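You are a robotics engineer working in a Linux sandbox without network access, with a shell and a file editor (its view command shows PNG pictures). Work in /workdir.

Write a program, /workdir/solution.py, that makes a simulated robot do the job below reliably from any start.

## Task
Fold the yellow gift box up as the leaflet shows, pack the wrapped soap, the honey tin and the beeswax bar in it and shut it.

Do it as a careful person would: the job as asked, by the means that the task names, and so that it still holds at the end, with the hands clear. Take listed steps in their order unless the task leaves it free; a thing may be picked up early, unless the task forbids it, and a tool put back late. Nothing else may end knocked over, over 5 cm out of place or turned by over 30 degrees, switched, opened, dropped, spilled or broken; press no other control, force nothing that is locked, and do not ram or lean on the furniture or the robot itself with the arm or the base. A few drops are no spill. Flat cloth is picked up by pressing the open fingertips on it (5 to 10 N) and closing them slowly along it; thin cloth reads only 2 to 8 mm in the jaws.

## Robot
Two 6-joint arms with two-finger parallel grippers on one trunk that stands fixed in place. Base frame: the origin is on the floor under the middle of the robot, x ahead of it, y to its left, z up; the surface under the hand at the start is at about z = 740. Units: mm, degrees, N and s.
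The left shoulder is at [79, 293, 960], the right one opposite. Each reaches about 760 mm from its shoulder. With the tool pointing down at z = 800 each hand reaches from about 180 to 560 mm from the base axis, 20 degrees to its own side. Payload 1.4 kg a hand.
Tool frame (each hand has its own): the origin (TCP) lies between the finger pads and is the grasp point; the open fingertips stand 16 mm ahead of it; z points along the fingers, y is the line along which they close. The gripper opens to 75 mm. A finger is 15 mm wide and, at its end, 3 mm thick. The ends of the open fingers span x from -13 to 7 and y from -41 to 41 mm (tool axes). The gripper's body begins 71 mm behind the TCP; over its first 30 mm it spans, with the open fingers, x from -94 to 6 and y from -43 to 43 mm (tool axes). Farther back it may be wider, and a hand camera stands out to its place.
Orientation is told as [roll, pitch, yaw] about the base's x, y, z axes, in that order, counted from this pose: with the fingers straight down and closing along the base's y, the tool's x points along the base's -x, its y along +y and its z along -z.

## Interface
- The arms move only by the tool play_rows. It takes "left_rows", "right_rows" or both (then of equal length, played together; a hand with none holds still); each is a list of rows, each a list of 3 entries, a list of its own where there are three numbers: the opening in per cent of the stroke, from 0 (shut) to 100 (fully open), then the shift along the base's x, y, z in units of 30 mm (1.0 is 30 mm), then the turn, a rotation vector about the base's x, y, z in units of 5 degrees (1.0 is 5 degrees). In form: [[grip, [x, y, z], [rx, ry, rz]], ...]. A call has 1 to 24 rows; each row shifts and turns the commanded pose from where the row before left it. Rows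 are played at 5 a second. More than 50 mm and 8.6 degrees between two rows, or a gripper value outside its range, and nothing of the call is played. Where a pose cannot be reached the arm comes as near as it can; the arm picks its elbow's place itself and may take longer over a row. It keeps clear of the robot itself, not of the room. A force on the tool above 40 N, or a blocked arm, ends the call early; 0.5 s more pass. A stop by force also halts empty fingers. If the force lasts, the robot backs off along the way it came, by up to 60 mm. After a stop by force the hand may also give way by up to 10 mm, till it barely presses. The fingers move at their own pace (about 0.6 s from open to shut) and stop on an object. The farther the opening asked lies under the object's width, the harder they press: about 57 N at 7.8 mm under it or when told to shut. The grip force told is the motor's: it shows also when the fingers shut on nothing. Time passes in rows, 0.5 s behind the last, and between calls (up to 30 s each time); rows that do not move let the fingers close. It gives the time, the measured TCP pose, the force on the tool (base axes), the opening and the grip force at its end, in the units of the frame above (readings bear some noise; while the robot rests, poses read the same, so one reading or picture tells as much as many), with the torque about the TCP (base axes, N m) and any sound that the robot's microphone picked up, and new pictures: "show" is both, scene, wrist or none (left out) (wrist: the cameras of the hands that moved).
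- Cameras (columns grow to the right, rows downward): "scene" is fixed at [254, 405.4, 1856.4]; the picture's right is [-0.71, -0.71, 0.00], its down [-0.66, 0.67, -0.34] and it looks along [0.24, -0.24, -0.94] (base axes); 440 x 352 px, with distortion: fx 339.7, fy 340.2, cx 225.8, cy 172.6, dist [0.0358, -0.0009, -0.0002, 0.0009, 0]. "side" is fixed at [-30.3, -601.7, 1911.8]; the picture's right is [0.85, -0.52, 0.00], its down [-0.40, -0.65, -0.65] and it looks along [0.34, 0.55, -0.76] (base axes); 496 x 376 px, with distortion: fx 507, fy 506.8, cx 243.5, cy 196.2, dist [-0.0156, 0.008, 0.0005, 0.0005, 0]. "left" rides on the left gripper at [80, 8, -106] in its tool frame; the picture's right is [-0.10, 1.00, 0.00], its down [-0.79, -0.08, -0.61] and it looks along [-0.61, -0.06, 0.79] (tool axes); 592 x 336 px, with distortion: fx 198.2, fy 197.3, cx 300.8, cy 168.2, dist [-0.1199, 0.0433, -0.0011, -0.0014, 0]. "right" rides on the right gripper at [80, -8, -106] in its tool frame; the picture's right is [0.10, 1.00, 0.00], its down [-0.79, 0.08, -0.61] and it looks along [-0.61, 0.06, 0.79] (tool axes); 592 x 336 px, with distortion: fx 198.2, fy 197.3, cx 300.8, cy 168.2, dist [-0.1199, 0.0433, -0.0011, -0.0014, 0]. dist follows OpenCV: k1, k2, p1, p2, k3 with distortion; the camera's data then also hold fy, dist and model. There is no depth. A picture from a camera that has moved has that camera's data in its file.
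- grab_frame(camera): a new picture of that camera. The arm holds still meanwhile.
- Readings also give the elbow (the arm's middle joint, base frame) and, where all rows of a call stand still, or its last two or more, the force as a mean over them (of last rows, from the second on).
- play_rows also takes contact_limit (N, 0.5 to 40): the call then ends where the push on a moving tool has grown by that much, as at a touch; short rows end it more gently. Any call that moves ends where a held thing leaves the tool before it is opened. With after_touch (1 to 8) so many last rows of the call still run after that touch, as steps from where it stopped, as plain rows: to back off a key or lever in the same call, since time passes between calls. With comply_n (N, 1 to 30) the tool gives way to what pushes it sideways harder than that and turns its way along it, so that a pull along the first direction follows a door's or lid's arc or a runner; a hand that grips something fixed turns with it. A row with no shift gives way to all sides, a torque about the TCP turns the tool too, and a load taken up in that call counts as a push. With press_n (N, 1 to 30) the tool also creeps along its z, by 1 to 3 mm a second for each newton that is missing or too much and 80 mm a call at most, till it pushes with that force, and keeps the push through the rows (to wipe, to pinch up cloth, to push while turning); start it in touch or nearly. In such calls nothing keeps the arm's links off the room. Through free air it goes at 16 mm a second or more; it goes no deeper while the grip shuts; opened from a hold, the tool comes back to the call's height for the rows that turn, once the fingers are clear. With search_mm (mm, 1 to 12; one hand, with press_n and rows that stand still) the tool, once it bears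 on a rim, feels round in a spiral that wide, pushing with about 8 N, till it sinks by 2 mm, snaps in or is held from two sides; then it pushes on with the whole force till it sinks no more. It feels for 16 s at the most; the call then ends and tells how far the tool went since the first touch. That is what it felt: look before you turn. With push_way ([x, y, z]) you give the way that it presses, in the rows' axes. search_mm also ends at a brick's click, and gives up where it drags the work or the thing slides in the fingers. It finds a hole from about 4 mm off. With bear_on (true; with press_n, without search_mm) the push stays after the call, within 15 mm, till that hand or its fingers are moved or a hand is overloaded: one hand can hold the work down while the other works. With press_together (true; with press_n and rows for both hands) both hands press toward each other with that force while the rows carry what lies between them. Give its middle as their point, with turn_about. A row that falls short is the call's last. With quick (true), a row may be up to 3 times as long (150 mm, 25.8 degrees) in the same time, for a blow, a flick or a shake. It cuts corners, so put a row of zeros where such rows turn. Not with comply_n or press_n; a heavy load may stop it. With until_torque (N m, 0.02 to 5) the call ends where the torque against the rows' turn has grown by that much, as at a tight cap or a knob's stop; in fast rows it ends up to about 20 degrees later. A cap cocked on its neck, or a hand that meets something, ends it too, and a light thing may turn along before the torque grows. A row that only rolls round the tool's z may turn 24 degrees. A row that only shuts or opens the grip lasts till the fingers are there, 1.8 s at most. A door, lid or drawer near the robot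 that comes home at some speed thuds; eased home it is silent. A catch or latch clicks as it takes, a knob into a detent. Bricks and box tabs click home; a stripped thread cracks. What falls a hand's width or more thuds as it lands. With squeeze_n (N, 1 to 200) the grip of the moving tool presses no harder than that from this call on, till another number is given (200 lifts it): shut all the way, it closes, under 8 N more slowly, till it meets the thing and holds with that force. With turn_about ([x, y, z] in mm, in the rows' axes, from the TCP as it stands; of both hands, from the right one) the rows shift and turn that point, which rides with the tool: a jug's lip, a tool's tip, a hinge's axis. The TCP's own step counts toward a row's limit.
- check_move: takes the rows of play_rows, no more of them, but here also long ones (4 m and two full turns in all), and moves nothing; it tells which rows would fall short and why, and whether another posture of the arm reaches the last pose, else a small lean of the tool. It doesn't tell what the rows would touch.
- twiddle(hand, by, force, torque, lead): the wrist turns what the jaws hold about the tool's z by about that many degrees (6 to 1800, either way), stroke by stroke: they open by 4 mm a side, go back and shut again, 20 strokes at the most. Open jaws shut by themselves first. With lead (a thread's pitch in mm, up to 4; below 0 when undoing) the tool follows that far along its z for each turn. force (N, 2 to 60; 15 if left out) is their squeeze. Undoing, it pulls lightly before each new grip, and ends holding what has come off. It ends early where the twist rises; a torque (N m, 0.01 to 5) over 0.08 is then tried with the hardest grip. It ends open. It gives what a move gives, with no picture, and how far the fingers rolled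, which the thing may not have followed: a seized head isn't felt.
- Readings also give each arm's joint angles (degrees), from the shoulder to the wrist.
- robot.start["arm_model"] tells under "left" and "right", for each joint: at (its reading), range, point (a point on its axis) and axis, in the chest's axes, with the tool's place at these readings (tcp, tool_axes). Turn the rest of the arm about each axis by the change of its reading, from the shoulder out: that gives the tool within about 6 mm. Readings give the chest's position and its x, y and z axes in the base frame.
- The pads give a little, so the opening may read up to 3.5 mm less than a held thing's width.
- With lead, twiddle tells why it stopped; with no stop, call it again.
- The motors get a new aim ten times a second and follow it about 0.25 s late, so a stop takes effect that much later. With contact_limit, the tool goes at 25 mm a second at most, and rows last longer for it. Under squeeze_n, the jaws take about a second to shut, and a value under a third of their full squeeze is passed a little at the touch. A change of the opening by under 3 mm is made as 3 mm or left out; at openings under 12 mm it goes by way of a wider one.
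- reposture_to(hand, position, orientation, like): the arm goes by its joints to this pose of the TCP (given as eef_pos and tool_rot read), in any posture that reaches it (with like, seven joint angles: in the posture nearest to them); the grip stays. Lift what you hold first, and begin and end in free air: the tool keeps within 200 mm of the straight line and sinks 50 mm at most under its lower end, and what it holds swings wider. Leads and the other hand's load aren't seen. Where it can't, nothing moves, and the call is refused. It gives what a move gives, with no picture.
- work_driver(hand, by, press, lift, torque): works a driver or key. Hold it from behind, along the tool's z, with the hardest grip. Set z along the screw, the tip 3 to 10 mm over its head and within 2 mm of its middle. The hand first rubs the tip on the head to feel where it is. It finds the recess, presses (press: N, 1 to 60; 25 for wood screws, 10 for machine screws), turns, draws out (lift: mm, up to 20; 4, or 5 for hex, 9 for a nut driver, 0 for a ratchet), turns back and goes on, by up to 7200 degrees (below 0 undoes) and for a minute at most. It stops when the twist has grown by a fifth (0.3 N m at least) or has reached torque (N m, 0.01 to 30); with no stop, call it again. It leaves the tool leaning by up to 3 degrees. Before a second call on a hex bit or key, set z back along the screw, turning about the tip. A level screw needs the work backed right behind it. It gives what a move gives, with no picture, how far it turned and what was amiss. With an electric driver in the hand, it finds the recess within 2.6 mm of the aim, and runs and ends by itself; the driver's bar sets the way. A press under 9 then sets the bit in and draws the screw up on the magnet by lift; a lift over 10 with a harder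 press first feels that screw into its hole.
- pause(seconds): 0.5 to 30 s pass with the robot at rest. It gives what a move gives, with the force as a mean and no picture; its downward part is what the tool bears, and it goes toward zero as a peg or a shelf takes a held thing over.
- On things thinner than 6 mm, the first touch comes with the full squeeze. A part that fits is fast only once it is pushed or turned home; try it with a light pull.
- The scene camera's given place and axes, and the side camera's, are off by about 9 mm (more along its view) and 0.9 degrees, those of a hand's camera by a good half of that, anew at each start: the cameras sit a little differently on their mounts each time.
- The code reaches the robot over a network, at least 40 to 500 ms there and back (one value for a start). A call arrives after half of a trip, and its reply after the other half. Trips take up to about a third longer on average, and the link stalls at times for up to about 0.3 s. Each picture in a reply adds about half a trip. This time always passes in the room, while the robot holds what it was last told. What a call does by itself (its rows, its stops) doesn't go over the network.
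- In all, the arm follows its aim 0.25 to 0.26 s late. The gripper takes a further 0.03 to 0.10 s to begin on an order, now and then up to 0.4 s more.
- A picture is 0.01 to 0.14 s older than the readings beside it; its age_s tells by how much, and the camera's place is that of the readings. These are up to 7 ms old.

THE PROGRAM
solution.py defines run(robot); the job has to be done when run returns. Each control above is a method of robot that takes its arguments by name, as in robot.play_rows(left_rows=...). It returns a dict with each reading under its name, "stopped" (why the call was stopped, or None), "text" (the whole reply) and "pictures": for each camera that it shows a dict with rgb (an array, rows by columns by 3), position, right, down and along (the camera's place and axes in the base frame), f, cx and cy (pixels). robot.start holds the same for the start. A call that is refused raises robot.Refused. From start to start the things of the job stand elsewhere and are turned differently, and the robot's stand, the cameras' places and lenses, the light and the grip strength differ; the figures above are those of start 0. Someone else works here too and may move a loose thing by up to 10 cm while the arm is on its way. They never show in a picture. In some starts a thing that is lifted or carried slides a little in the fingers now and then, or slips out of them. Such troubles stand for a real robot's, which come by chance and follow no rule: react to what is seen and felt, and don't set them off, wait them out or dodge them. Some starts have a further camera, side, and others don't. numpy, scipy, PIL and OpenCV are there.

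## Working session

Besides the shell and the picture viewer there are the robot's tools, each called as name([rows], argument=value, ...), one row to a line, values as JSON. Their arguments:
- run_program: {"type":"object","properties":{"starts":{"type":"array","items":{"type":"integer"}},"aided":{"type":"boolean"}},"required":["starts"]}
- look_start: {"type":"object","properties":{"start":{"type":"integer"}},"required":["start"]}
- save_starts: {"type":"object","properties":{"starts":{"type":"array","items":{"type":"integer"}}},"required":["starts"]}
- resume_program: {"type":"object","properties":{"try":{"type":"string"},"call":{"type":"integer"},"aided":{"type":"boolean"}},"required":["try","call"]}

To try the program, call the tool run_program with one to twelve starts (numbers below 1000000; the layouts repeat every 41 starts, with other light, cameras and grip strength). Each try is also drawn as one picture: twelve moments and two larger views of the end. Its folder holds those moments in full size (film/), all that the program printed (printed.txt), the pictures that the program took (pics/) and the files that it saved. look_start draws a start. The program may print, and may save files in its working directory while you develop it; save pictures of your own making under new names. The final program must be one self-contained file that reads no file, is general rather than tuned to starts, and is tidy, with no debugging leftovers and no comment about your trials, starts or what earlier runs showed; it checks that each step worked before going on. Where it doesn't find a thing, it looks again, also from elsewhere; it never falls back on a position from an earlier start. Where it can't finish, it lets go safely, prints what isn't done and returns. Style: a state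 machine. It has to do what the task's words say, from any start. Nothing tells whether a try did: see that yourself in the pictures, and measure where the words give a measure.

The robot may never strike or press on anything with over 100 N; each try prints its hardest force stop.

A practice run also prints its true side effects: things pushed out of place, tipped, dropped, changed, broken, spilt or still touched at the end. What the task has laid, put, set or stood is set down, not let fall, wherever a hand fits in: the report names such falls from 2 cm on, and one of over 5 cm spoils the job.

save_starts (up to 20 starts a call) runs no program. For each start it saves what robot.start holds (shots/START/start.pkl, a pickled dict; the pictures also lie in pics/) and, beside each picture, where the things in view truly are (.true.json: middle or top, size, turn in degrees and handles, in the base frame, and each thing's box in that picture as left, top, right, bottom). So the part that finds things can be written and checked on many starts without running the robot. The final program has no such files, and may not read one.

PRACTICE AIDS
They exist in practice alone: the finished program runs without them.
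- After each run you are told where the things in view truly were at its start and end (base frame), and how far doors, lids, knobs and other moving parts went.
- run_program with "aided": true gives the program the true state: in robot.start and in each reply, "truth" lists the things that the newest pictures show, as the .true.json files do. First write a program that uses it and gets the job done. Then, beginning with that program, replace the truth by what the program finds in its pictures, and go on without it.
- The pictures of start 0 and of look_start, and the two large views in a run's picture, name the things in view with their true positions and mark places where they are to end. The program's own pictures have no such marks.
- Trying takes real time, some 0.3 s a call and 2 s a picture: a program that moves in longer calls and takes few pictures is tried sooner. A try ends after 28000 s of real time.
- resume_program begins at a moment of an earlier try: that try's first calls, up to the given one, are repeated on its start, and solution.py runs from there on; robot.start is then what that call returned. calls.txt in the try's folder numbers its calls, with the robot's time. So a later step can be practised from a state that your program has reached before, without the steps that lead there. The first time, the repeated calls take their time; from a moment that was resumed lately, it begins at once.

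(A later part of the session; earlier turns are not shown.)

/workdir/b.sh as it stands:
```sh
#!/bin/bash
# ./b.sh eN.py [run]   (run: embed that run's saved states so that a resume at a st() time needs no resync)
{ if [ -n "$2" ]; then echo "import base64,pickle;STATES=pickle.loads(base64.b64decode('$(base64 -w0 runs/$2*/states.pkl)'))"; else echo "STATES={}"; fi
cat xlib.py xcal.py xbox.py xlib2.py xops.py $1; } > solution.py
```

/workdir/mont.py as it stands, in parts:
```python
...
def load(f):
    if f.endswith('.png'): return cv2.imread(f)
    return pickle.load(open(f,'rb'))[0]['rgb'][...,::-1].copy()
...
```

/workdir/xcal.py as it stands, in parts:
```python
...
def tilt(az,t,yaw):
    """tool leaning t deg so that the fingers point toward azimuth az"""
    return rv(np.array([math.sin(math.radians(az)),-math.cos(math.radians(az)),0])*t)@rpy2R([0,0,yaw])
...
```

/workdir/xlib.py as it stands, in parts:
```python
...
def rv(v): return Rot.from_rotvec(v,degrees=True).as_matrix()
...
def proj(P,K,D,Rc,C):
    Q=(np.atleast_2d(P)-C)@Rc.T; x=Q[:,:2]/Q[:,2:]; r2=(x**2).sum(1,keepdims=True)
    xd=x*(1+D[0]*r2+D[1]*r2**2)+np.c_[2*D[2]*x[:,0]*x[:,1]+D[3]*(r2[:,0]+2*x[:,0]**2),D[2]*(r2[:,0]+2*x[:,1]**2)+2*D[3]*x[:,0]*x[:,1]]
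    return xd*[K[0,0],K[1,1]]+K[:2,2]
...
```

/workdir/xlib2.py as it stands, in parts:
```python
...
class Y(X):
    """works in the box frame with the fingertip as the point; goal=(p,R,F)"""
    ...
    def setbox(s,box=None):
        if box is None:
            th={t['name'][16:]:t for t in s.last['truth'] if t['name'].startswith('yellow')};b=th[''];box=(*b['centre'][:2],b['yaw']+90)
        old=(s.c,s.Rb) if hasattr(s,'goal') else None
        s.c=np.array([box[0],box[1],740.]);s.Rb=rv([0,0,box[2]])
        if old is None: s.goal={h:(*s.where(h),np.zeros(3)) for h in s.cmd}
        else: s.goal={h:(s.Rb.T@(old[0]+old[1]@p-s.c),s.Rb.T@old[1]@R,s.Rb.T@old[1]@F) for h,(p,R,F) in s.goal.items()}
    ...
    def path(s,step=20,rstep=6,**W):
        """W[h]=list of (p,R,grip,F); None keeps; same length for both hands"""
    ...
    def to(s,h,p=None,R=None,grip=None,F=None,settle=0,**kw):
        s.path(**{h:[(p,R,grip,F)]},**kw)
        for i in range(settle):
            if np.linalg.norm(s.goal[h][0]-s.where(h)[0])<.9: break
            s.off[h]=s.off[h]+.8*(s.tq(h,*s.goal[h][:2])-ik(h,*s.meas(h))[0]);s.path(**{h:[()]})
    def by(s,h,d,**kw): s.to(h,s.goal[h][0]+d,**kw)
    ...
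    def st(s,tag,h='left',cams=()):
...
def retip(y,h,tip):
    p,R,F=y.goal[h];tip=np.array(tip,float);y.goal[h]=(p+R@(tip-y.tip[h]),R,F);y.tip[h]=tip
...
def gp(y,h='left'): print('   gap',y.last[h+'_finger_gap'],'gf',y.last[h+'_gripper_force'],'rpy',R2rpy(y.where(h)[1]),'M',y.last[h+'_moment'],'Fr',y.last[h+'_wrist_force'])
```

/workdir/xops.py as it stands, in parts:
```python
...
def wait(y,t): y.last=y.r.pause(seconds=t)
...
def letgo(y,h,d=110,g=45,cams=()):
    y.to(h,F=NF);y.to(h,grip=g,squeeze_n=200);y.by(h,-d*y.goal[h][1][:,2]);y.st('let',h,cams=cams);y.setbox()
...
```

```bash
cd /workdir; cut -c1-230 runs/029_start0/printed.txt | head -9; grep -c TEXT runs/029_start0/printed.txt;  grep -i -E "click|sound" runs/029_start0/*.txt | head; python3 mont.py 'p02*' -r 029 -c 1 -s 2 -g 0.7; python3 - <<'E'
import pickle,glob
for f in sorted(glob.glob('/workdir/runs/029_start0/p02*')):
    d=pickle.load(open(f,'rb'));print(d[1]['text'][:1500]);print(list(d[1].keys()))
E
```

```text
restored
305.8_F90 r [-43.8 -53.9  45. ] goal [-50.6 -50.   43.5] F [ 1.7  1.3 -8.4] B=63.0 F=90.8 LFe=86.4 LI=1.3 LO=45.1 LT=1.3 RFe=-1.3 RO=0.4 RT=1.1 (438, 167, 741, 9, 0)
305.8_F90 r [-50.3 -50.4  45. ] goal [-57.2 -46.7  43.5] F [ 1.7  1.3 -8.4] B=63.0 F=90.8 LFe=86.4 LI=1.3 LO=45.1 LT=1.3 RFe=-1.3 RO=0.4 RT=1.1 (438, 167, 741, 9, 0)
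313.3_r1 l [  5.9  72.1 119.7] goal [  8.   67.6 123.4] F [-0.1 -1.6 -0.2] F=90.9 LBe=90.0 LFe=90.0 LI=9.7 LO=90.3 LT=11.7 LW=1.2 RFe=-1.3 RO=0.4 RT=1.1 (438, 167, 741, 9, 0)
314.6_r2 l [ 5.9 42.5 84.3] goal [ 8.  38.2 83.4] F [ 1.4 -1.5 -4.1] B=63.0 F=90.9 LBe=90.0 LFe=90.0 LI=12.4 LO=90.3 LT=71.0 LW=1.2 RFe=-1.3 RO=0.4 (438, 167, 741, 9, 0)
316.0_r3 l [ 8.3 62.2 58. ] goal [ 8. 61. 55.] F [ 1.1 -0.8 -4.2] B=63.0 F=90.9 LBe=89.9 LFe=89.8 LI=18.1 LO=90.3 LT=93.8 LW=1.2 RFe=-1.3 RO=0.4 (438, 167, 741, 9, 0)
316.9_r4 l [ 9.6 59.8 35.9] goal [ 8. 61. 35.] F [ 0.3 -0.2 -2.5] B=63.0 F=90.9 LBe=89.7 LFe=89.6 LI=34.8 LO=90.1 LT=93.9 LW=1.2 RFe=-1.3 RO=0.4 (438, 167, 741, 9, 0)
318.6_r5 l [10.4 69.5 31.5] goal [ 8. 72. 28.] F [ 1.  -0.5 -3.6] B=63.1 F=90.9 LBe=89.5 LFe=89.5 LI=52.1 LO=90.0 LT=93.9 LW=1.2 RFe=-1.3 RO=0.4 (438, 166, 741, 9, 0)
   gap 40.3 gf 0.6 rpy [  0.3 -22.7  -0.1] M [0.03, 0.07, 0.07] Fr [0.0, 0.2, 3.2]
0
t: 330.6
left_eef_pos: [396.9, 243.0, 861.5]
left_tool_rot: [-3.1, -22.8, 11.9]
left_wrist_force: [2.2, -0.5, -1.7]
left_moment: [-0.02, -0.07, -0.04]
left_finger_gap: 30.4
left_gripper_force: 0.0
left_joint angles: [9.7, 10.0, 0.0, 122.1, 25.4, 95.3, 19.9]
left_elbow: [124.9, 288.8, 1220.0]
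right_eef_pos: [399.8, 112.6, 804.6]
right_tool_rot: [-3.6, -31.0, 106.3]
right_wrist_force: [-1.3, -1.8, 8.2]
right_moment: [-0.06, 0.16, -0.11]
right_finger_gap: 2.5
right_gripper_force: 37.3
right_joint angles: [46.7, 54.2, 0.0, 67.0, 38.7, 65.7, -54.2]
right_elbow: [221.0, -130.0, 1115.0]
left joints allow a turn about the tool's z of: [140.0, -100.0]
chest position: [0.0, -0.1, 960.2]
chest axes: [[1.0, 0.0, 0.0001], [0.0, 1.0, 0.0], [-0.0001, 0.0, 1.0]]
['stopped', 'text', 't', 'left_eef_pos', 'left_tool_rot', 'left_wrist_force', 'left_moment', 'left_finger_gap', 'left_gripper_force', 'left_joint angles', 'left_elbow', 'right_eef_pos', 'right_tool_rot', 'right_wrist_force', 'right_moment', 'right_finger_gap', 'right_gripper_force', 'right_joint angles', 'right_elbow', "left joints allow a turn about the tool's z of", 'chest position', 'chest axes', 'truth']
```

View /workdir/v/m.png

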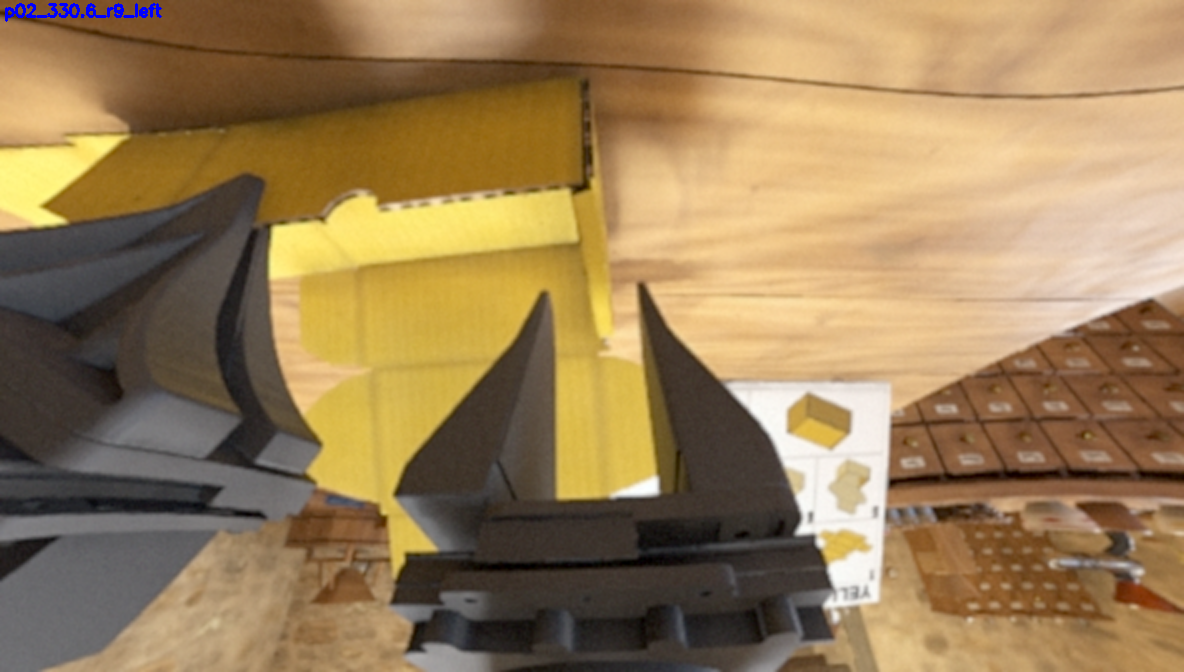

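```bash
cd /workdir; tail -3 runs/029_start0/calls.txt; python3 - <<'E'
import pickle,glob
d=pickle.load(open(glob.glob('/workdir/runs/029_start0/p02*')[0],'rb'))
for t in d[2]:
    if 'left' in t['name'] or t['name']=='yellow gift box': print({k:v for k,v in t.items() if k!='box'})
E
cat > e14.py <<'E'
def run(robot):
    y=Y(robot);h='left';s=1
    y.setbox()
    g=30;retip(y,h,[0,-s*g/2,16]);R=rv([8*s,0,0])@tilt(0,22,0)
    y.to(h,[-25,66,100],R,grip=g/.75);y.to(h,[6,68,20],settle=2);y.st('in',h)
    for yy in (74,77,80,83,86,89,92,95,98,101):
        y.to(h,[6,yy,20],step=1);y.st('y%d'%yy,h)
    y.to(h,[6,70,20]);y.st('back',h)
    y.by(h,-90*y.goal[h][1][:,2]);y.st('r9',h,cams=[h])
E
./b.sh e14.py 029
```

```text
187 328.9 s play_rows
188 330.6 s play_rows
189 330.8 s grab_frame
{'name': 'yellow gift box', 'centre': [439.0, 166.0, 741.0], 'size': [176.0, 103.0, 3.0], 'yaw': -81.0, 'tilt': 0, 'foot_top_z': [740.0, 743.0]}
{'name': 'yellow gift box left wall top', 'centre': [426.0, 250.0, 816.0], 'moves': 'turns', 'axis': [0.99, 0.16, 0.0], 'pivot': [425.0, 254.0, 815.0], 'now': 70.1, 'shut_open': [90.0, 0.0]}
{'name': 'yellow gift box left front ear', 'centre': [398.0, 246.0, 776.0], 'handles': [[414.0, 248.0, 772.0]], 'moves': 'turns', 'axis': [-0.01, 0.0, -1.0], 'pivot': [375.0, 242.0, 779.0], 'now': 89.5, 'shut_open': [90.0, 0.0]}
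{'name': 'yellow gift box left inner wall', 'centre': [427.0, 244.0, 781.0], 'handles': [[427.0, 242.0, 753.0]], 'moves': 'turns', 'axis': [0.99, 0.16, 0.0], 'pivot': [426.0, 247.0, 817.0], 'now': 105.7, 'shut_open': [90.0, 0.0]}
{'name': 'yellow gift box left outer wall', 'centre': [425.0, 253.0, 778.0], 'moves': 'turns', 'axis': [0.99, 0.16, 0.0], 'pivot': [425.0, 253.0, 742.0], 'now': 89.7, 'shut_open': [90.0, 0.0]}
{'name': 'yellow gift box left back ear', 'centre': [472.0, 257.0, 783.0], 'handles': [[456.0, 255.0, 787.0]], 'moves': 'turns', 'axis': [0.45, 0.07, 0.89], 'pivot': [493.0, 260.0, 775.0], 'now': 89.3, 'shut_open': [90.0, 0.0]}
```

resume_program(try="029_start0", call=188, aided=true)

```text
start 0: the program ran to its end; ended at 352 s after 17 calls; force stops 0; side effects: gift box front is still touched; picture: runs/030_start0/film.png
truly, at the start (base frame, mm): yellow gift box middle [371.0, 201.0, 741.0], turned -100.0 degrees; wrapped soap middle [510.0, -228.0, 756.0], turned -108.0 degrees; yellow gift box inside top [375.0, 200.0, 743.0], turned -100.0 degrees; honey tin middle [338.0, -181.0, 757.0], turned -105.0 degrees; beeswax bar middle [425.0, -204.0, 756.0], turned -101.0 degrees; goods board middle [425.0, -204.0, 744.0], turned -105.0 degrees; yellow gift box front wall middle [284.0, 216.0, 741.0], turned to 0.0 degrees (shut 90.0, open 0.0); yellow gift box back wall middle [458.0, 186.0, 741.0], turned to -0.0 degrees (shut 90.0, open 0.0); yellow gift box right outer wall middle [349.0, 78.0, 741.0], turned to -0.0 degrees (shut 90.0, open 0.0); yellow gift box right front ear middle [267.0, 110.0, 741.0], turned to -0.0 degrees (shut 90.0, open 0.0); yellow gift box right back ear middle [437.0, 80.0, 741.0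], turned to 0.0 degrees (shut 90.0, open 0.0); yellow gift box left front ear middle [304.0, 322.0, 741.0], turned to -0.0 degrees (shut 90.0, open 0.0); yellow gift box left outer wall middle [392.0, 324.0, 741.0], turned to -0.0 degrees (shut 90.0, open 0.0); yellow gift box right wall top middle [342.0, 39.0, 741.0], turned to 0.0 degrees (shut 90.0, open 0.0); yellow gift box left back ear middle [474.0, 292.0, 741.0], turned to 0.0 degrees (shut 90.0, open 0.0); yellow gift box left wall top middle [399.0, 363.0, 741.0], turned to 0.0 degrees (shut 90.0, open 0.0)
truly, at the end (base frame, mm): yellow gift box middle [440.0, 169.0, 742.0], turned -80.0 degrees; wrapped soap middle [510.0, -228.0, 756.0], turned -108.0 degrees; yellow gift box inside top [443.0, 170.0, 743.0], turned -80.0 degrees; honey tin middle [338.0, -181.0, 757.0], turned -105.0 degrees; beeswax bar middle [425.0, -204.0, 756.0], turned -101.0 degrees; yellow gift box right front ear middle [406.0, 55.0, 777.0], turned to -1.3 degrees (shut 90.0, open 0.0); yellow gift box left inner wall middle [423.0, 266.0, 815.0], turned to 60.5 degrees (shut 90.0, open 0.0); yellow gift box front wall middle [389.0, 161.0, 778.0], turned to 90.2 degrees (shut 90.0, open 0.0); yellow gift box left front ear middle [397.0, 250.0, 777.0], turned to 86.5 degrees (shut 90.0, open 0.0); yellow gift box left wall top middle [417.0, 301.0, 802.0], turned to 53.0 degrees (shut 90.0, open 0.0); yellow gift box left outer wall middle [421.0, 279.0, 770.0], turned to 51.2 degrees (shut 90.0, open 0.0); yellow gift box right outer wall middle [461.0, 46.0, 742.0], turned to 0.3 degrees (shut 90.0, open 0.0); yellow gift box left back ear middle [471.0, 268.0, 783.0], turned to 72.7 degrees (shut 90.0, open 0.0);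 yellow gift box right back ear middle [524.0, 75.0, 773.0], turned to 0.1 degrees (shut 90.0, open 0.0); yellow gift box right wall top middle [467.0, 7.0, 742.0], turned to 1.1 degrees (shut 90.0, open 0.0); yellow gift box back wall middle [507.0, 181.0, 774.0], turned to 63.1 degrees (shut 90.0, open 0.0)
truly, parts that move: yellow gift box front wall turns from 90 (shut) to 0 (open) degrees: 0 at the start, 0 to 90.9 on the way, 90.2 at the end; yellow gift box back wall turns from 90 (shut) to 0 (open) degrees: -0 at the start, -0 to 63.1 on the way, 63.1 at the end; yellow gift box right outer wall turns from 90 (shut) to 0 (open) degrees: -0 at the start, -0 to 0.4 on the way, 0.3 at the end; yellow gift box right front ear turns from 90 (shut) to 0 (open) degrees: -0 at the start, -1.3 to -0 on the way, -1.3 at the end; yellow gift box right back ear turns from 90 (shut) to 0 (open) degrees: 0 at the start, 0 to 0.1 on the way, 0.1 at the end; yellow gift box left front ear turns from 90 (shut) to 0 (open) degrees: -0 at the start, -0 to 90 on the way, 86.5 at the end; yellow gift box left outer wall turns from 90 (shut) to 0 (open) degrees: -0 at the start, -0 to 90.3 on the way, 51.2 at the end; yellow gift box right wall top turns from 90 (shut) to 0 (open) degrees: 0 at the start, 0 to 1.1 on the way, 1.1 at the end
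restored
335.2_in l [ 7.2 68.2 20.3] goal [ 6. 68. 20.] F [ 0.5  0.  -0.9] B=63.1 F=90.9 LBe=89.3 LFe=89.5 LI=105.1 LO=89.7 LT=70.4 LW=1.2 RFe=-1.3 (439, 166, 741, 9, 0)
337.2_y74 l [ 5.9 74.4 18.5] goal [ 6. 74. 20.] F [ 0.3  0.  -0.1] B=63.1 F=90.9 LBe=89.3 LFe=89.5 LI=105.0 LO=89.7 LT=70.5 LW=1.2 RFe=-1.3 (439, 166, 741, 9, 0)
338.5_y77 l [ 7.  76.5 18.1] goal [ 6. 77. 20.] F [ 0.3  0.1 -0.3] B=63.1 F=90.9 LBe=89.3 LFe=89.5 LI=104.9 LO=89.7 LT=70.5 LW=1.2 RFe=-1.3 (439, 166, 741, 9, 0)
339.8_y80 l [ 6.9 76.7 18.2] goal [ 6. 80. 20.] F [ 0.3  0.6 -0.1] B=63.1 F=90.9 LBe=89.3 LFe=89.5 LI=104.9 LO=89.7 LT=70.5 LW=1.2 RFe=-1.3 (439, 166, 741, 9, 0)
341.1_y83 l [ 7.1 77.  18.1] goal [ 6. 83. 20.] F [ 0.6  1.  -0.4] B=63.1 F=90.9 LBe=89.3 LFe=89.5 LI=104.9 LO=89.7 LT=70.5 LW=1.2 RFe=-1.3 (439, 166, 741, 9, 0)
342.4_y86 l [ 7.1 77.5 18. ] goal [ 6. 86. 20.] F [ 0.7  1.5 -0.5] B=63.1 F=90.8 LBe=89.3 LFe=89.5 LI=104.9 LO=89.7 LT=70.5 LW=1.2 RFe=-1.3 (439, 166, 741, 9, 0)
343.7_y89 l [ 7.2 77.8 18. ] goal [ 6. 89. 20.] F [0.4 2.1 0.4] B=63.1 F=90.8 LBe=89.3 LFe=89.5 LI=104.9 LO=89.7 LT=70.4 LW=1.2 RFe=-1.3 (439, 166, 741, 9, 0)
345.0_y92 l [ 7.2 78.1 17.9] goal [ 6. 92. 20.] F [0.2 2.6 0.8] B=63.1 F=90.8 LBe=89.3 LFe=89.5 LI=105.0 LO=89.7 LT=70.4 LW=1.2 RFe=-1.3 (439, 166, 741, 9, 0)
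346.3_y95 l [ 6.5 79.1 18.2] goal [ 6. 95. 20.] F [0.2 3.  1. ] B=63.1 F=90.8 LBe=89.3 LFe=89.5 LI=105.1 LO=89.7 LT=70.4 LW=1.2 RFe=-1.3 (439, 167, 742, 9, 0)
347.6_y98 l [ 6.5 80.7 18.4] goal [ 6. 98. 20.] F [0.5 3.3 0.7] B=63.1 F=90.7 LBe=89.3 LFe=89.5 LI=105.2 LO=89.7 LT=70.3 LW=1.2 RFe=-1.3 (439, 168, 742, 10, 0)
348.9_y101 l [ 7.1 82.  18.1] goal [  6. 101.  20.] F [0.3 3.6 1. ] B=63.1 F=90.4 LBe=89.3 LFe=89.5 LI=105.3 LO=89.7 LT=70.3 LW=1.2 RFe=-1.3 (439, 170, 742, 10, 0)
350.0_back l [ 6.8 69.4 20.4] goal [ 6. 70. 20.] F [-0.3  0.4  0.5] B=63.1 F=90.4 LBe=89.3 LFe=89.5 LI=105.3 LO=89.7 LT=70.3 LW=1.2 RFe=-1.3 (439, 170, 742, 10, 0)
351.7_r9 l [-27.5  60.9  98.2] goal [-27.7  58.4 102.6] F [-0.9 -0.1  2.7] B=63.1 F=90.2 LBe=72.7 LFe=86.5 LI=60.5 LO=51.2 LT=53.0 RFe=-1.3 RT=1.1 (440, 170, 742, 10, 0)
```

```bash
cd /workdir; cat dump0.py | head -30; sed -n 1,60p cal3.py; ls runs/006_start0 | head -40
```

```text
from cal3 import *
x=run(['sil','sag','base','tilt'])
o=0;C={}
for k,a,b in(('dq',6,6),('base',6,3),('tilt',6,2),('sag',6,6)):
    C[k]=x[o:o+a*b].reshape(a,b).round(3).tolist();o+=a*b
s=open('cal2.py').read();s=s[s.index('def chain'):s.index('def edges')]
e=open('e3.py').read();e=e[:e.index('def plan')]+e[e.index('def fk'):e.index('def jgo')]
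open('xcal.py','w').write('CAL=%r\n'%C+s+e)
from cal2 import *
DATA=pickle.load(open('cal2.pkl','rb'));Pm,N=samples(HALF)
# one normal offset pair per straight edge (mirror-shared)
poly=np.array(HALF,float);B=np.zeros((len(Pm),2*len(poly)))
for i,(p,n) in enumerate(zip(Pm,N)):
    q=np.array([p[0],abs(p[1])]);best=None
    for j in range(len(poly)-1):
        a,b=poly[j],poly[j+1];t=np.clip((q-a)@(b-a)/((b-a)@(b-a)),0,1);d=np.linalg.norm(a+t*(b-a)-q)
        if best is None or d<best[0]: best=(d,j,t)
    _,j,t=best;B[i,2*j]=1-t;B[i,2*j+1]=t
def run(opts,verbose=False):
    spec={'dq':(6,6,3),'base':(6,3,10 if 'base' in opts else 1e-3),'tilt':(6,2,1 if 'tilt' in opts else 1e-3),'sag':(6,6,1 if 'sag' in opts else 1e-4),'mr':(6,3,.3),'mt':(6,3,8 if 'mt' in opts else .7),'gt':(1,3,3),'box':(3,3,.4),'shape':(1,B.shape[1],1.5),'f':(6,3,3 if 'f' in opts else 1e-3),'gain':(6,6,.03 if 'gain' in opts else 1e-6)}
    off={};n=0;pr=[]
    for k,(a,b,s) in spec.items(): off[k]=n;n+=a*b;pr+=[s]*a*b
    pr=np.array(pr);x=np.zeros(n)
    def get(x,k,i): b=spec[k][1];return x[off[k]+i*b:off[k]+i*b+b]
    def idx(d): return np.concatenate([off[k]+spec[k][1]*{6:d['g'],3:d['s'],1:0}[spec[k][0]]+np.arange(spec[k][1]) for k in spec])
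    def cam(d,x):
        g=d['g'];Pj,A,_=d.setdefault('ch',chain(d['h'],d['q']));tau=d.setdefault('tau',grav(d['h'],d['q']))
        dq=get(x,'dq',g)+get(x,'sag',g)*tau+get(x,'gain',g)*(d['q']-[20,40,80,50,90,30]);R=d['R'];P=d['P']
        for j in range(5,-1,-1): r=rv(A[j]*dq[j]);R=r@R;P=Pj[j]+r@(P-Pj[j])
        r=rv([*get(x,'tilt',g),0]);R=r@R;P=Pj[0]+r@(P-Pj[0])+get(x,'base',g)
        return d['Rt']@rv(get(x,'mr',g)).T@R.T,P+R@(d['Ct']+get(x,'mt',g)+get(x,'gt',0))
    def res(d,x,c=None):
        Rc,C=c or cam(d,x);b=np.array(d['box'])+get(x,'box',d['s'])*[1,1,.5];Rb=rv([0,0,b[2]]);ok=d['ok']
        Pw=(Pm+N*(B@get(x,'shape',0))[:,None])[ok]@Rb.T+[b[0],b[1],742.9];Nw=N[ok]@Rb.T
        if 'sil' in opts: Pw[:,2]-=2.9*(((d['C']-Pw)*Nw).sum(1)>0)
        K=d['K'].copy();f=get(x,'f',d['g']);K[0,0]+=f[0];K[1,1]+=f[0];K[:2,2]+=f[1:]
        return ((proj(Pw,K,d['D'],Rc,C)-d['tgt'][ok])*d['n'][ok]).sum(1)
    for it in range(6):
        H=np.diag(1/pr**2);gr=x/pr**2;E=[]
        for d in DATA:
            c=cam(d,x);r=res(d,x,c);I=idx(d)
            if it in(0,2):
                J=[]
                for i in I:
                    y=x.copy();y[i]+=1e-3;J.append((res(d,y,c if off['box']<=i<off['gain'] else None)-r)/1e-3)
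                d['J']=np.array(J).T
            J=d['J'];w=1/(1+(r/(3 if it<2 else .7))**2)/1.5**2
            H[np.ix_(I,I)]+=J.T@(J*w[:,None]);gr[I]+=J.T@(w*r);E.append(r)
        x=x-np.linalg.solve(H,gr)
    dev=[];fr=[]
    for d in DATA:
        Rc,C=cam(d,x);o=least_squares(lambda v:res(d,x,(Rc@rv(v[:3]).T,C+v[3:])),np.zeros(6),loss='cauchy',f_scale=.7)
        tip=d['Rt'].T@Rc;t=Rc.T@d['Rt']@(np.array([0,0,16])-d['Ct']);dev.append(np.r_[o.x[3:]+rv(o.x[:3])@t-t,o.x[:3]]);fr.append(o.fun)
    print(opts,'med px',np.median(abs(np.concatenate(E))).round(3),'free',np.median(abs(np.concatenate(fr))).round(3),'tip dev',np.std(dev,0).round(2).tolist())
    if verbose:
        for k in spec:
            v=x[off[k]:off[k]+spec[k][0]*spec[k][1]].reshape(spec[k][0],-1)
            if abs(v).max()>1e-3: print(k,np.array2string(v,precision=3 if k=='gain' else 2))
    return x
if __name__=='__main__':
  for o in([],['sil'],['sil','sag'],['sil','sag','base'],['sil','sag','mt'],['sil','sag','f'],['sil','sag','tilt'],['sil','sag','gain']): run(o)
  run(['sil','sag','base','tilt'],True)
cal_left00.pkl
cal_left01.pkl
cal_left02.pkl
cal_left03.pkl
cal_left04.pkl
cal_left05.pkl
cal_left06.pkl
cal_left07.pkl
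cal_left08.pkl
cal_left09.pkl
cal_left10.pkl
cal_left11.pkl
cal_left12.pkl
cal_left13.pkl
cal_left14.pkl
cal_left15.pkl
cal_right00.pkl
cal_right01.pkl
cal_right02.pkl
cal_right03.pkl
cal_right04.pkl
cal_right05.pkl
cal_right06.pkl
cal_right07.pkl
cal_right08.pkl
cal_right09.pkl
cal_right10.pkl
cal_right11.pkl
cal_right12.pkl
cal_right13.pkl
cal_right14.pkl
cal_right15.pkl
calls.txt
film
film.png
pics
press_left.pkl
press_right.pkl
printed.txt
scene.pkl
```

```bash
cd /workdir; cat outl2.py; cat fing.py; cat cal2.py
```

```text
from outl import *
from scipy.ndimage import map_coordinates
import glob,json
HALF=[(-114.5,0),(-117.3,7),(-124.2,10),(-124.2,85),(-122,85),(-121,108),(-106,131.3),(-58,131.3),(-53.5,126),(-53.5,88),(-51,88),(-51,166),(-47.3,166),(-45,239.3),(45,239.3),(47.3,166),(51,166),(51,88),(53.5,88),(53.5,126),(58,131.3),(106,131.3),(121,108),(122,86),(127,86),(137,111),(153,130),(168,139.5),(186,140.5),(193,139.5),(214,80),(224,77),(224,73),(276,70),(285,62),(289,52),(289,0)]
def samples(HALF,step=4):
    poly=np.array(HALF+[(x,-y) for x,y in HALF[-2:0:-1]],float);P=[];N=[]
    for a,b in zip(poly,np.roll(poly,-1,0)):
        L=np.linalg.norm(b-a)
        if L<6: continue
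        t=(b-a)/L
        for s in np.arange(2.5,L-2,step):
            q=a+t*s
            if 50<abs(q[0])<55 and 85<abs(q[1])<133: continue
            P.append([*q,0]);N.append([-t[1],t[0],0])
    return np.array(P),np.array(N)
def feat(rgb):
    f=rgb.astype(np.float32)+8; return (f[...,1]-f[...,2])/f.sum(2)*3
def fit(p,box,Rc,C,ranges=(25,12,6,3,3)):
    K,D,_,_=cam_model(p);F=cv2.GaussianBlur(feat(p['rgb']),(0,0),.7)
    dark=cv2.dilate((p['rgb'].max(2)<75).astype(np.uint8),np.ones((7,7)))
    P,N=samples(HALF);Rb=rv([0,0,box[2]]);P=P@Rb.T+[box[0],box[1],742];N=N@Rb.T
    for r in ranges:
        uv=proj(P,K,D,Rc,C);t=proj(P+np.cross([0,0,1],N),K,D,Rc,C)-uv;n=np.c_[t[:,1],-t[:,0]];n/=np.linalg.norm(n,axis=1,keepdims=True)
        n*=np.sign(((proj(P+N,K,D,Rc,C)-uv)*n).sum(1))[:,None]
        Q=(P-C)@Rc.T
        ok=(uv>3).all(1)&(uv<[588,332]).all(1)&(Q[:,2]>np.hypot(Q[:,0],Q[:,1])/2.2)
        s=np.arange(-r-2,r+2.01,.25);xy=uv[:,None]+s[None,:,None]*n[:,None]
        v=map_coordinates(F,[xy[...,1],xy[...,0]],order=1,mode='nearest');dk=map_coordinates(dark,[xy[...,1],xy[...,0]],order=0,mode='nearest')
        g=(v[:,:-12]-v[:,12:])*(1-dk[:,6:-6]);k=g.argmax(1);ok&=g.max(1)>.12
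        tgt=uv+s[6:-6][k][:,None]*n
        def res(x): return ((proj(P[ok],K,D,Rc@rv(x[:3]).T,C+x[3:])-tgt[ok])*n[ok]).sum(1)
        o=least_squares(res,np.zeros(6),loss='cauchy',f_scale=max(.6,r/5));Rc=Rc@rv(o.x[:3]).T;C=C+o.x[3:]
    return Rc,C,ok.sum(),np.median(abs(o.fun))
if __name__=='__main__':
    acc=0;ws=0
    for f in sorted(glob.glob('runs/005*/bl*.pkl')+glob.glob('runs/005*/fing*.pkl')+glob.glob('runs/004*/blank*.pkl')):
        p=pickle.load(open(f,'rb'))[0];K,D,Rc0,C0=cam_model(p)
        Rc,C,n,e=fit(p,(371,201,-10),Rc0,C0);print(f,n,round(e,2),C-C0,logR(Rc.T@Rc0))
        im=rect(p,Rc,C,(371,201,-10),4)
        q=dict(p);q['rgb']=np.dstack([255*(1-cv2.dilate((p['rgb'].max(2)<75).astype(np.uint8),np.ones((11,11))))]*3)
        q['rgb'][:3]=0;q['rgb'][:,:3]=0;q['rgb'][:,-3:]=0;q['rgb'][235:]=0
        m=rect(q,Rc,C,(371,201,-10),4)[...,0]>250
        X_,Y_=np.meshgrid(np.arange(310,-140,-.25),np.arange(255,-255,-.25),indexing='ij');c=rv([0,0,10])@(C-[371,201,742])
        w=m*(c[2]/((X_-c[0])**2+(Y_-c[1])**2+c[2]**2))**5*1e12
        acc=acc+im*w[...,None];ws=ws+w
    a=(acc/np.maximum(ws,1e-20)[...,None]).astype(np.uint8)
    a=a[:,:1060].copy()
    cv2.polylines(a,[np.int32([((255-y)*4,(310-x)*4) for x,y in HALF])],False,(255,0,0),1)
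    cv2.imwrite('v/a.png',a.transpose(1,0,2)[:,::-1])
from xlib import *
import glob
from scipy.optimize import least_squares
from scipy.ndimage import map_coordinates
OUTZ=np.array([13,9,5,0,-5,-10,-16,-22,-28,-34,-40,-46.]);OUT=np.interp(-OUTZ,[-16,13,55],[2.5,7,24])
INZ=np.array([8,3,-3,-9,-15,-21,-27,-33,-39.]);INX=np.interp(-INZ,[-14,17,35,50],[-8,-22,-35,-47])
def model(sh,gap):
    xf,tipz,tipy=sh[0],sh[1],1.0;out=sh[3:3+len(OUTZ)];inx=sh[3+len(OUTZ):]
    P=[];T=[];S=[]
    for s in(-1,1):
        a=np.c_[np.full(len(OUTZ),xf),s*(gap/2+out),OUTZ];P+=list(a);T+=list(np.gradient(a,axis=0));S+=[[0,s,0]]*len(a)
        a=np.c_[inx,np.full(len(INZ),s*gap/2),INZ];P+=list(a);T+=list(np.gradient(a,axis=0));S+=[[0,-s,0]]*len(a)
        P.append([xf,s*(gap/2+tipy),tipz]);T.append([0,1,0]);S.append([0,0,1])
    P=np.array(P);use=np.ones(len(P),bool)
    if gap<60: use[np.abs(P[:,1])==gap/2]=False
    return P,np.array(T,float),np.array(S,float),use
def item(p,rd,h):
    K,D,Rc,C=cam_model(p);R=rpy2R(rd[h+'_tool_rot']);Rc=Rc@R;C=R.T@(C-rd[h+'_eef_pos'])
    sg=1 if h=='left' else -1
    C=np.array([79.9,8*sg,-106.5]); a=np.array([-.6097,-.058*sg,.7905]);r=np.array([-.097*sg,.995,0]);a/=np.linalg.norm(a);r-=a*(r@a);r/=np.linalg.norm(r)
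    return dict(K=K,D=D,Rc=np.array([r,np.cross(a,r),a]),C=C,gap=rd[h+'_finger_gap'],L=cv2.GaussianBlur(p['rgb'][...,0].astype(np.float32),(0,0),.6))
def pj(it,m,P): return proj(P,it['K'],it['D'],it['Rc']@rv(m[:3]).T,it['C']+m[3:])
def measure(it,m,sh,r):
    P,T,S,use=model(sh,it['gap']);uv=pj(it,m,P);t=pj(it,m,P+.1*T)-uv;n=np.c_[t[:,1],-t[:,0]];n/=np.linalg.norm(n,axis=1,keepdims=True)
    n*=np.sign(((pj(it,m,P+S)-uv)*n).sum(1))[:,None]
    s=np.arange(-r-1,r+1.01,.1);xy=uv[:,None]+s[None,:,None]*n[:,None]
    v=map_coordinates(it['L'],[xy[...,1],xy[...,0]],order=1,mode='nearest')
    g=(v[:,20:]-v[:,:-20])*(v[:,:-20]<110);k=g.argmax(1)
    it['tgt']=uv+s[10:-10][k][:,None]*n;it['n']=n;it['ok']=use&(g.max(1)>25)
def res(it,m,sh): return ((pj(it,m,model(sh,it['gap'])[0])-it['tgt'])*it['n']).sum(1)*it['ok']
PR=np.array([.4,.4,.4,3,3,3])
def fitm(its,m,sh,rs):
    for r in rs:
        for it in its: measure(it,m,sh,r)
        m=least_squares(lambda m:np.r_[np.concatenate([res(it,m,sh) for it in its])/max(.5,r/4),m/PR*.7],m,loss='soft_l1').x
    return m
if __name__=='__main__':
    G=[]
    for r in sorted(glob.glob('runs/006*')):
        for h in('left','right'):
            G.append([item(*pickle.load(open(f,'rb'))[:2],h) for f in sorted(glob.glob(r+'/cal_%s0[0-7].pkl'%h))])
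    for i in range(40):
        s=pickle.load(open('shots/%d/start.pkl'%i,'rb'))
        for h in('left','right'): G.append([item(s['pictures'][h],s,h)])
    sh=np.r_[6.5,16,1.2,OUT,INX];M=[np.zeros(6)]*len(G)

    from scipy.sparse import lil_matrix
    for k in range(3):
        M=[fitm(g,m,sh,(20,10,4,2) if k<2 else (2,)) for g,m in zip(G,M)]
        ns=len(sh)
        def f(v):
            return np.concatenate([np.r_[np.concatenate([res(it,v[ns+6*i:ns+6*i+6],v[:ns]) for it in g])*3,v[ns+6*i:ns+6*i+6]/[.4,.4,.4,4.5,3,5]] for i,g in enumerate(G)]+[[v[2]-1]])
        n=[44*len(g)+6 for g in G];J=lil_matrix((sum(n)+1,ns+6*len(G)));J[:,:ns]=1;a=0
        for i,q in enumerate(n): J[a:a+q,ns+6*i:ns+6*i+6]=1;a+=q
        o=least_squares(f,np.r_[sh,np.ravel(M)],loss='soft_l1',jac_sparsity=J,max_nfev=25,x_scale='jac');sh=o.x[:ns];M=list(o.x[ns:].reshape(-1,6))
        print(k,np.round(np.mean(M,0),2).tolist(),np.round(np.std(M,0),2).tolist(),np.round(np.std(o.fun)/3,2))
        print(sh[:3],sh[3:15],sh[15:])
    print(np.array(M[:6]));print(np.array(M)[[6,7,30,31,60,61]]);pickle.dump((sh,M),open('fing.pkl','wb'))
from outl2 import *
import fing
exec(open('e3.py').read().split('def jgo')[0])
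sh,M=pickle.load(open('fing.pkl','rb'))
def chain(h,q):
    sg=1 if h=='left' else -1
    Rz=rv([0,0,-sg*q[0]]);n=Rz[:,1];p0=np.array([60,300*sg,960.]);p1=p0+Rz@[20,0,0]
    p2=p1+Rz@rv([0,q[1],0])@[0,0,264];p3=p2+Rz@rv([0,q[1]+q[2]-13.76,0])@[0,0,252.2]
    R=Rz@rv([0,q[1]+q[2]+q[3]-180,0]);p4=p3+R@[0,0,-73.8];a5=R[:,0];R=R@rv([sg*(q[4]-90),0,0])
    return np.array([p0,p1,p2,p3,p4,p4]),np.array([[0,0,1.],n,n,n,a5,R[:,2]]),R
def grav(h,q):
    P,A,R=chain(h,q)
    ms=[(1.47,(P[1]+P[2])/2,1),(.98,(P[2]+P[3])/2,2),(.47,P[3]*.4+P[4]*.6,3),(.4,P[4],4),(.7,P[4]-70*R[:,2],5)]
    return np.array([sum(np.cross(c-P[j],[0,0,-9.81e-3*m])@A[j] for m,c,k in ms if k>=j) for j in range(6)])
def edges(p,P,N,Rc,C,r):
    K,D,_,_=cam_model(p);F=p['F'];dark=p['dark']
    uv=proj(P,K,D,Rc,C);t=proj(P+np.cross([0,0,1],N),K,D,Rc,C)-uv;n=np.c_[t[:,1],-t[:,0]];n/=np.linalg.norm(n,axis=1,keepdims=True)
    n*=np.sign(((proj(P+N,K,D,Rc,C)-uv)*n).sum(1))[:,None];Q=(P-C)@Rc.T
    ok=(uv>5).all(1)&(uv<[586,330]).all(1)&(Q[:,2]>np.hypot(Q[:,0],Q[:,1])/2.2)
    s=np.arange(-r-2,r+2.01,.1);xy=uv[:,None]+s[None,:,None]*n[:,None]
    v=map_coordinates(F,[xy[...,1],xy[...,0]],order=1,mode='nearest');dk=map_coordinates(dark,[xy[...,1],xy[...,0]],order=0,mode='nearest')
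    g=(v[:,:-30]-v[:,30:])*(1-dk.max(1,keepdims=True));k=g.argmax(1);ok&=(g.max(1)>.15)&(k>0)&(k<g.shape[1]-1)
    return ok,uv+s[15:-15][k][:,None]*n,n
if __name__=='__main__':
  k=0;DATA=[]
  for si,r in enumerate(sorted(glob.glob('runs/006*'))):
    st=int(r.split('start')[1]);th={}
    for f in glob.glob('shots/%d/pics/*.true.json'%st):
        th.update({t['name'][16:]:t for t in json.load(open(f))['things'] if t['name'].startswith('yellow')})
    d=np.array(th['left wall top']['centre'])-th['right wall top']['centre'];box=(*th['']['centre'][:2],math.degrees(math.atan2(d[1],d[0]))-90)
    for h in('left','right'):
        m=M[k];k+=1
        for f in sorted(glob.glob(r+'/cal_%s*.pkl'%h)):
            p,rd,_=pickle.load(open(f,'rb'));it=fing.item(p,rd,h);Rt=it['Rc']@rv(m[:3]).T;Ct=it['C']+m[3:]
            R=rpy2R(rd[h+'_tool_rot']);P=np.array(rd[h+'_eef_pos'])
            Rc,C,n,e=fit(p,box,Rt@R.T,P+R@Ct,(40,25,12,6,3,3))
            if e>.6 or n<110: continue
            p['F']=cv2.GaussianBlur(feat(p['rgb']),(0,0),.7);p['dark']=cv2.dilate((p['rgb'].max(2)<75).astype(np.uint8),np.ones((5,5)))
            Pm,N=samples(HALF);Rb=rv([0,0,box[2]]);Pw=Pm@Rb.T+[box[0],box[1],742];Nw=N@Rb.T
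            ok,tgt,n=edges(p,Pw,Nw,Rc,C,3)
            DATA.append(dict(g=k-1,s=si,h=h,box=box,q=ik(h,P,R)[0],P=P,R=R,Rt=Rt,Ct=Ct,Rc=Rc,C=C,ok=ok,tgt=tgt,n=n,K=it['K'],D=it['D'],f=f))
  pickle.dump(DATA,open('cal2.pkl','wb'))
```

```bash
cd /workdir; cat > slot.py <<'E'
from xlib import *
D=pickle.load(open('cal2.pkl','rb'));out=[]
c=[]
for d in D:
    b=d['box'];Rb=rv([0,0,b[2]])
    for s in(1,-1):
        P=Rb@[0,82*s,0]+[b[0],b[1],743];uv=proj(P,d['K'],d['D'],d['Rc'],d['C'])[0]
        if 60<uv[0]<530 and 20<uv[1]<200: c.append((np.linalg.norm(P-d['C']),s,d))
c.sort(key=lambda t:t[0])
for dist,s,d in c[:6]:
    b=d['box'];Rb=rv([0,0,b[2]]);im=pickle.load(open(d['f'],'rb'))[0]['rgb'][...,::-1]
    X,Y=np.meshgrid(np.arange(-30,30,.1),np.arange(66,96,.1));P=np.c_[X.ravel(),s*Y.ravel(),0*X.ravel()]@Rb.T+[b[0],b[1],743]
    uv=proj(P,d['K'],d['D'],d['Rc'],d['C']).reshape(*X.shape,2).astype(np.float32);r=cv2.remap(im,uv[...,0],uv[...,1],cv2.INTER_CUBIC)
    for yy in range(70,96,5): cv2.line(r,(0,(yy-66)*10),(20,(yy-66)*10),(255,0,0));cv2.putText(r,str(yy),(22,(yy-66)*10+4),0,.4,(255,0,0))
    cv2.putText(r,str((Rb.T@(d['C']-[b[0],b[1],743])*[1,s,1]).round()),(100,20),0,.5,(255,0,0));out.append(r)
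cv2.imwrite('v/m.png',np.vstack([np.hstack(out[i:i+2]) for i in(0,2,4)]))
E
python3 slot.py
```

```text
(no output)
```

View /workdir/v/m.png

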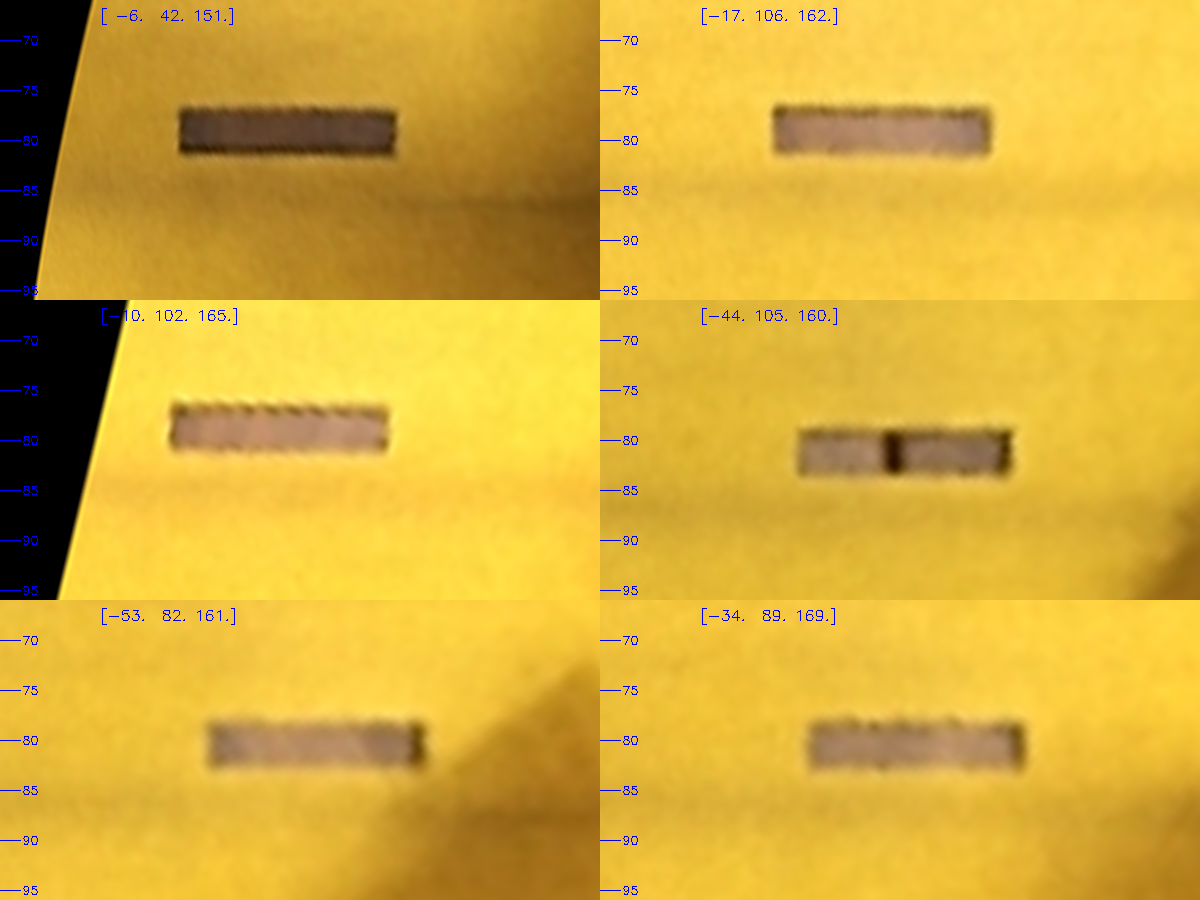

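```bash
cd /workdir; grep -E " 320\.1" runs/029_start0/calls.txt
cat > e15.py <<'E'
def run(robot):
    y=Y(robot);h='left';s=1
    y.to(h,[8,85,24],grip=0,squeeze_n=20);y.st('sq',h);gp(y,h)
    y.path(left=[()]);y.st('sq',h);gp(y,h)
    for f in(10,6,4,2,1):
        y.path(left=[(),(),()],squeeze_n=f);y.st('sq%d'%f,h);gp(y,h)
    y.to(h,grip=40,squeeze_n=200);y.st('r8',h);y.by(h,-90*y.goal[h][1][:,2]);y.st('r9',h,cams=[h])
    letgo(y,'right');wait(y,4);y.st('end')
E
./b.sh e15.py 029
```

```text
180 320.1 s play_rows
```

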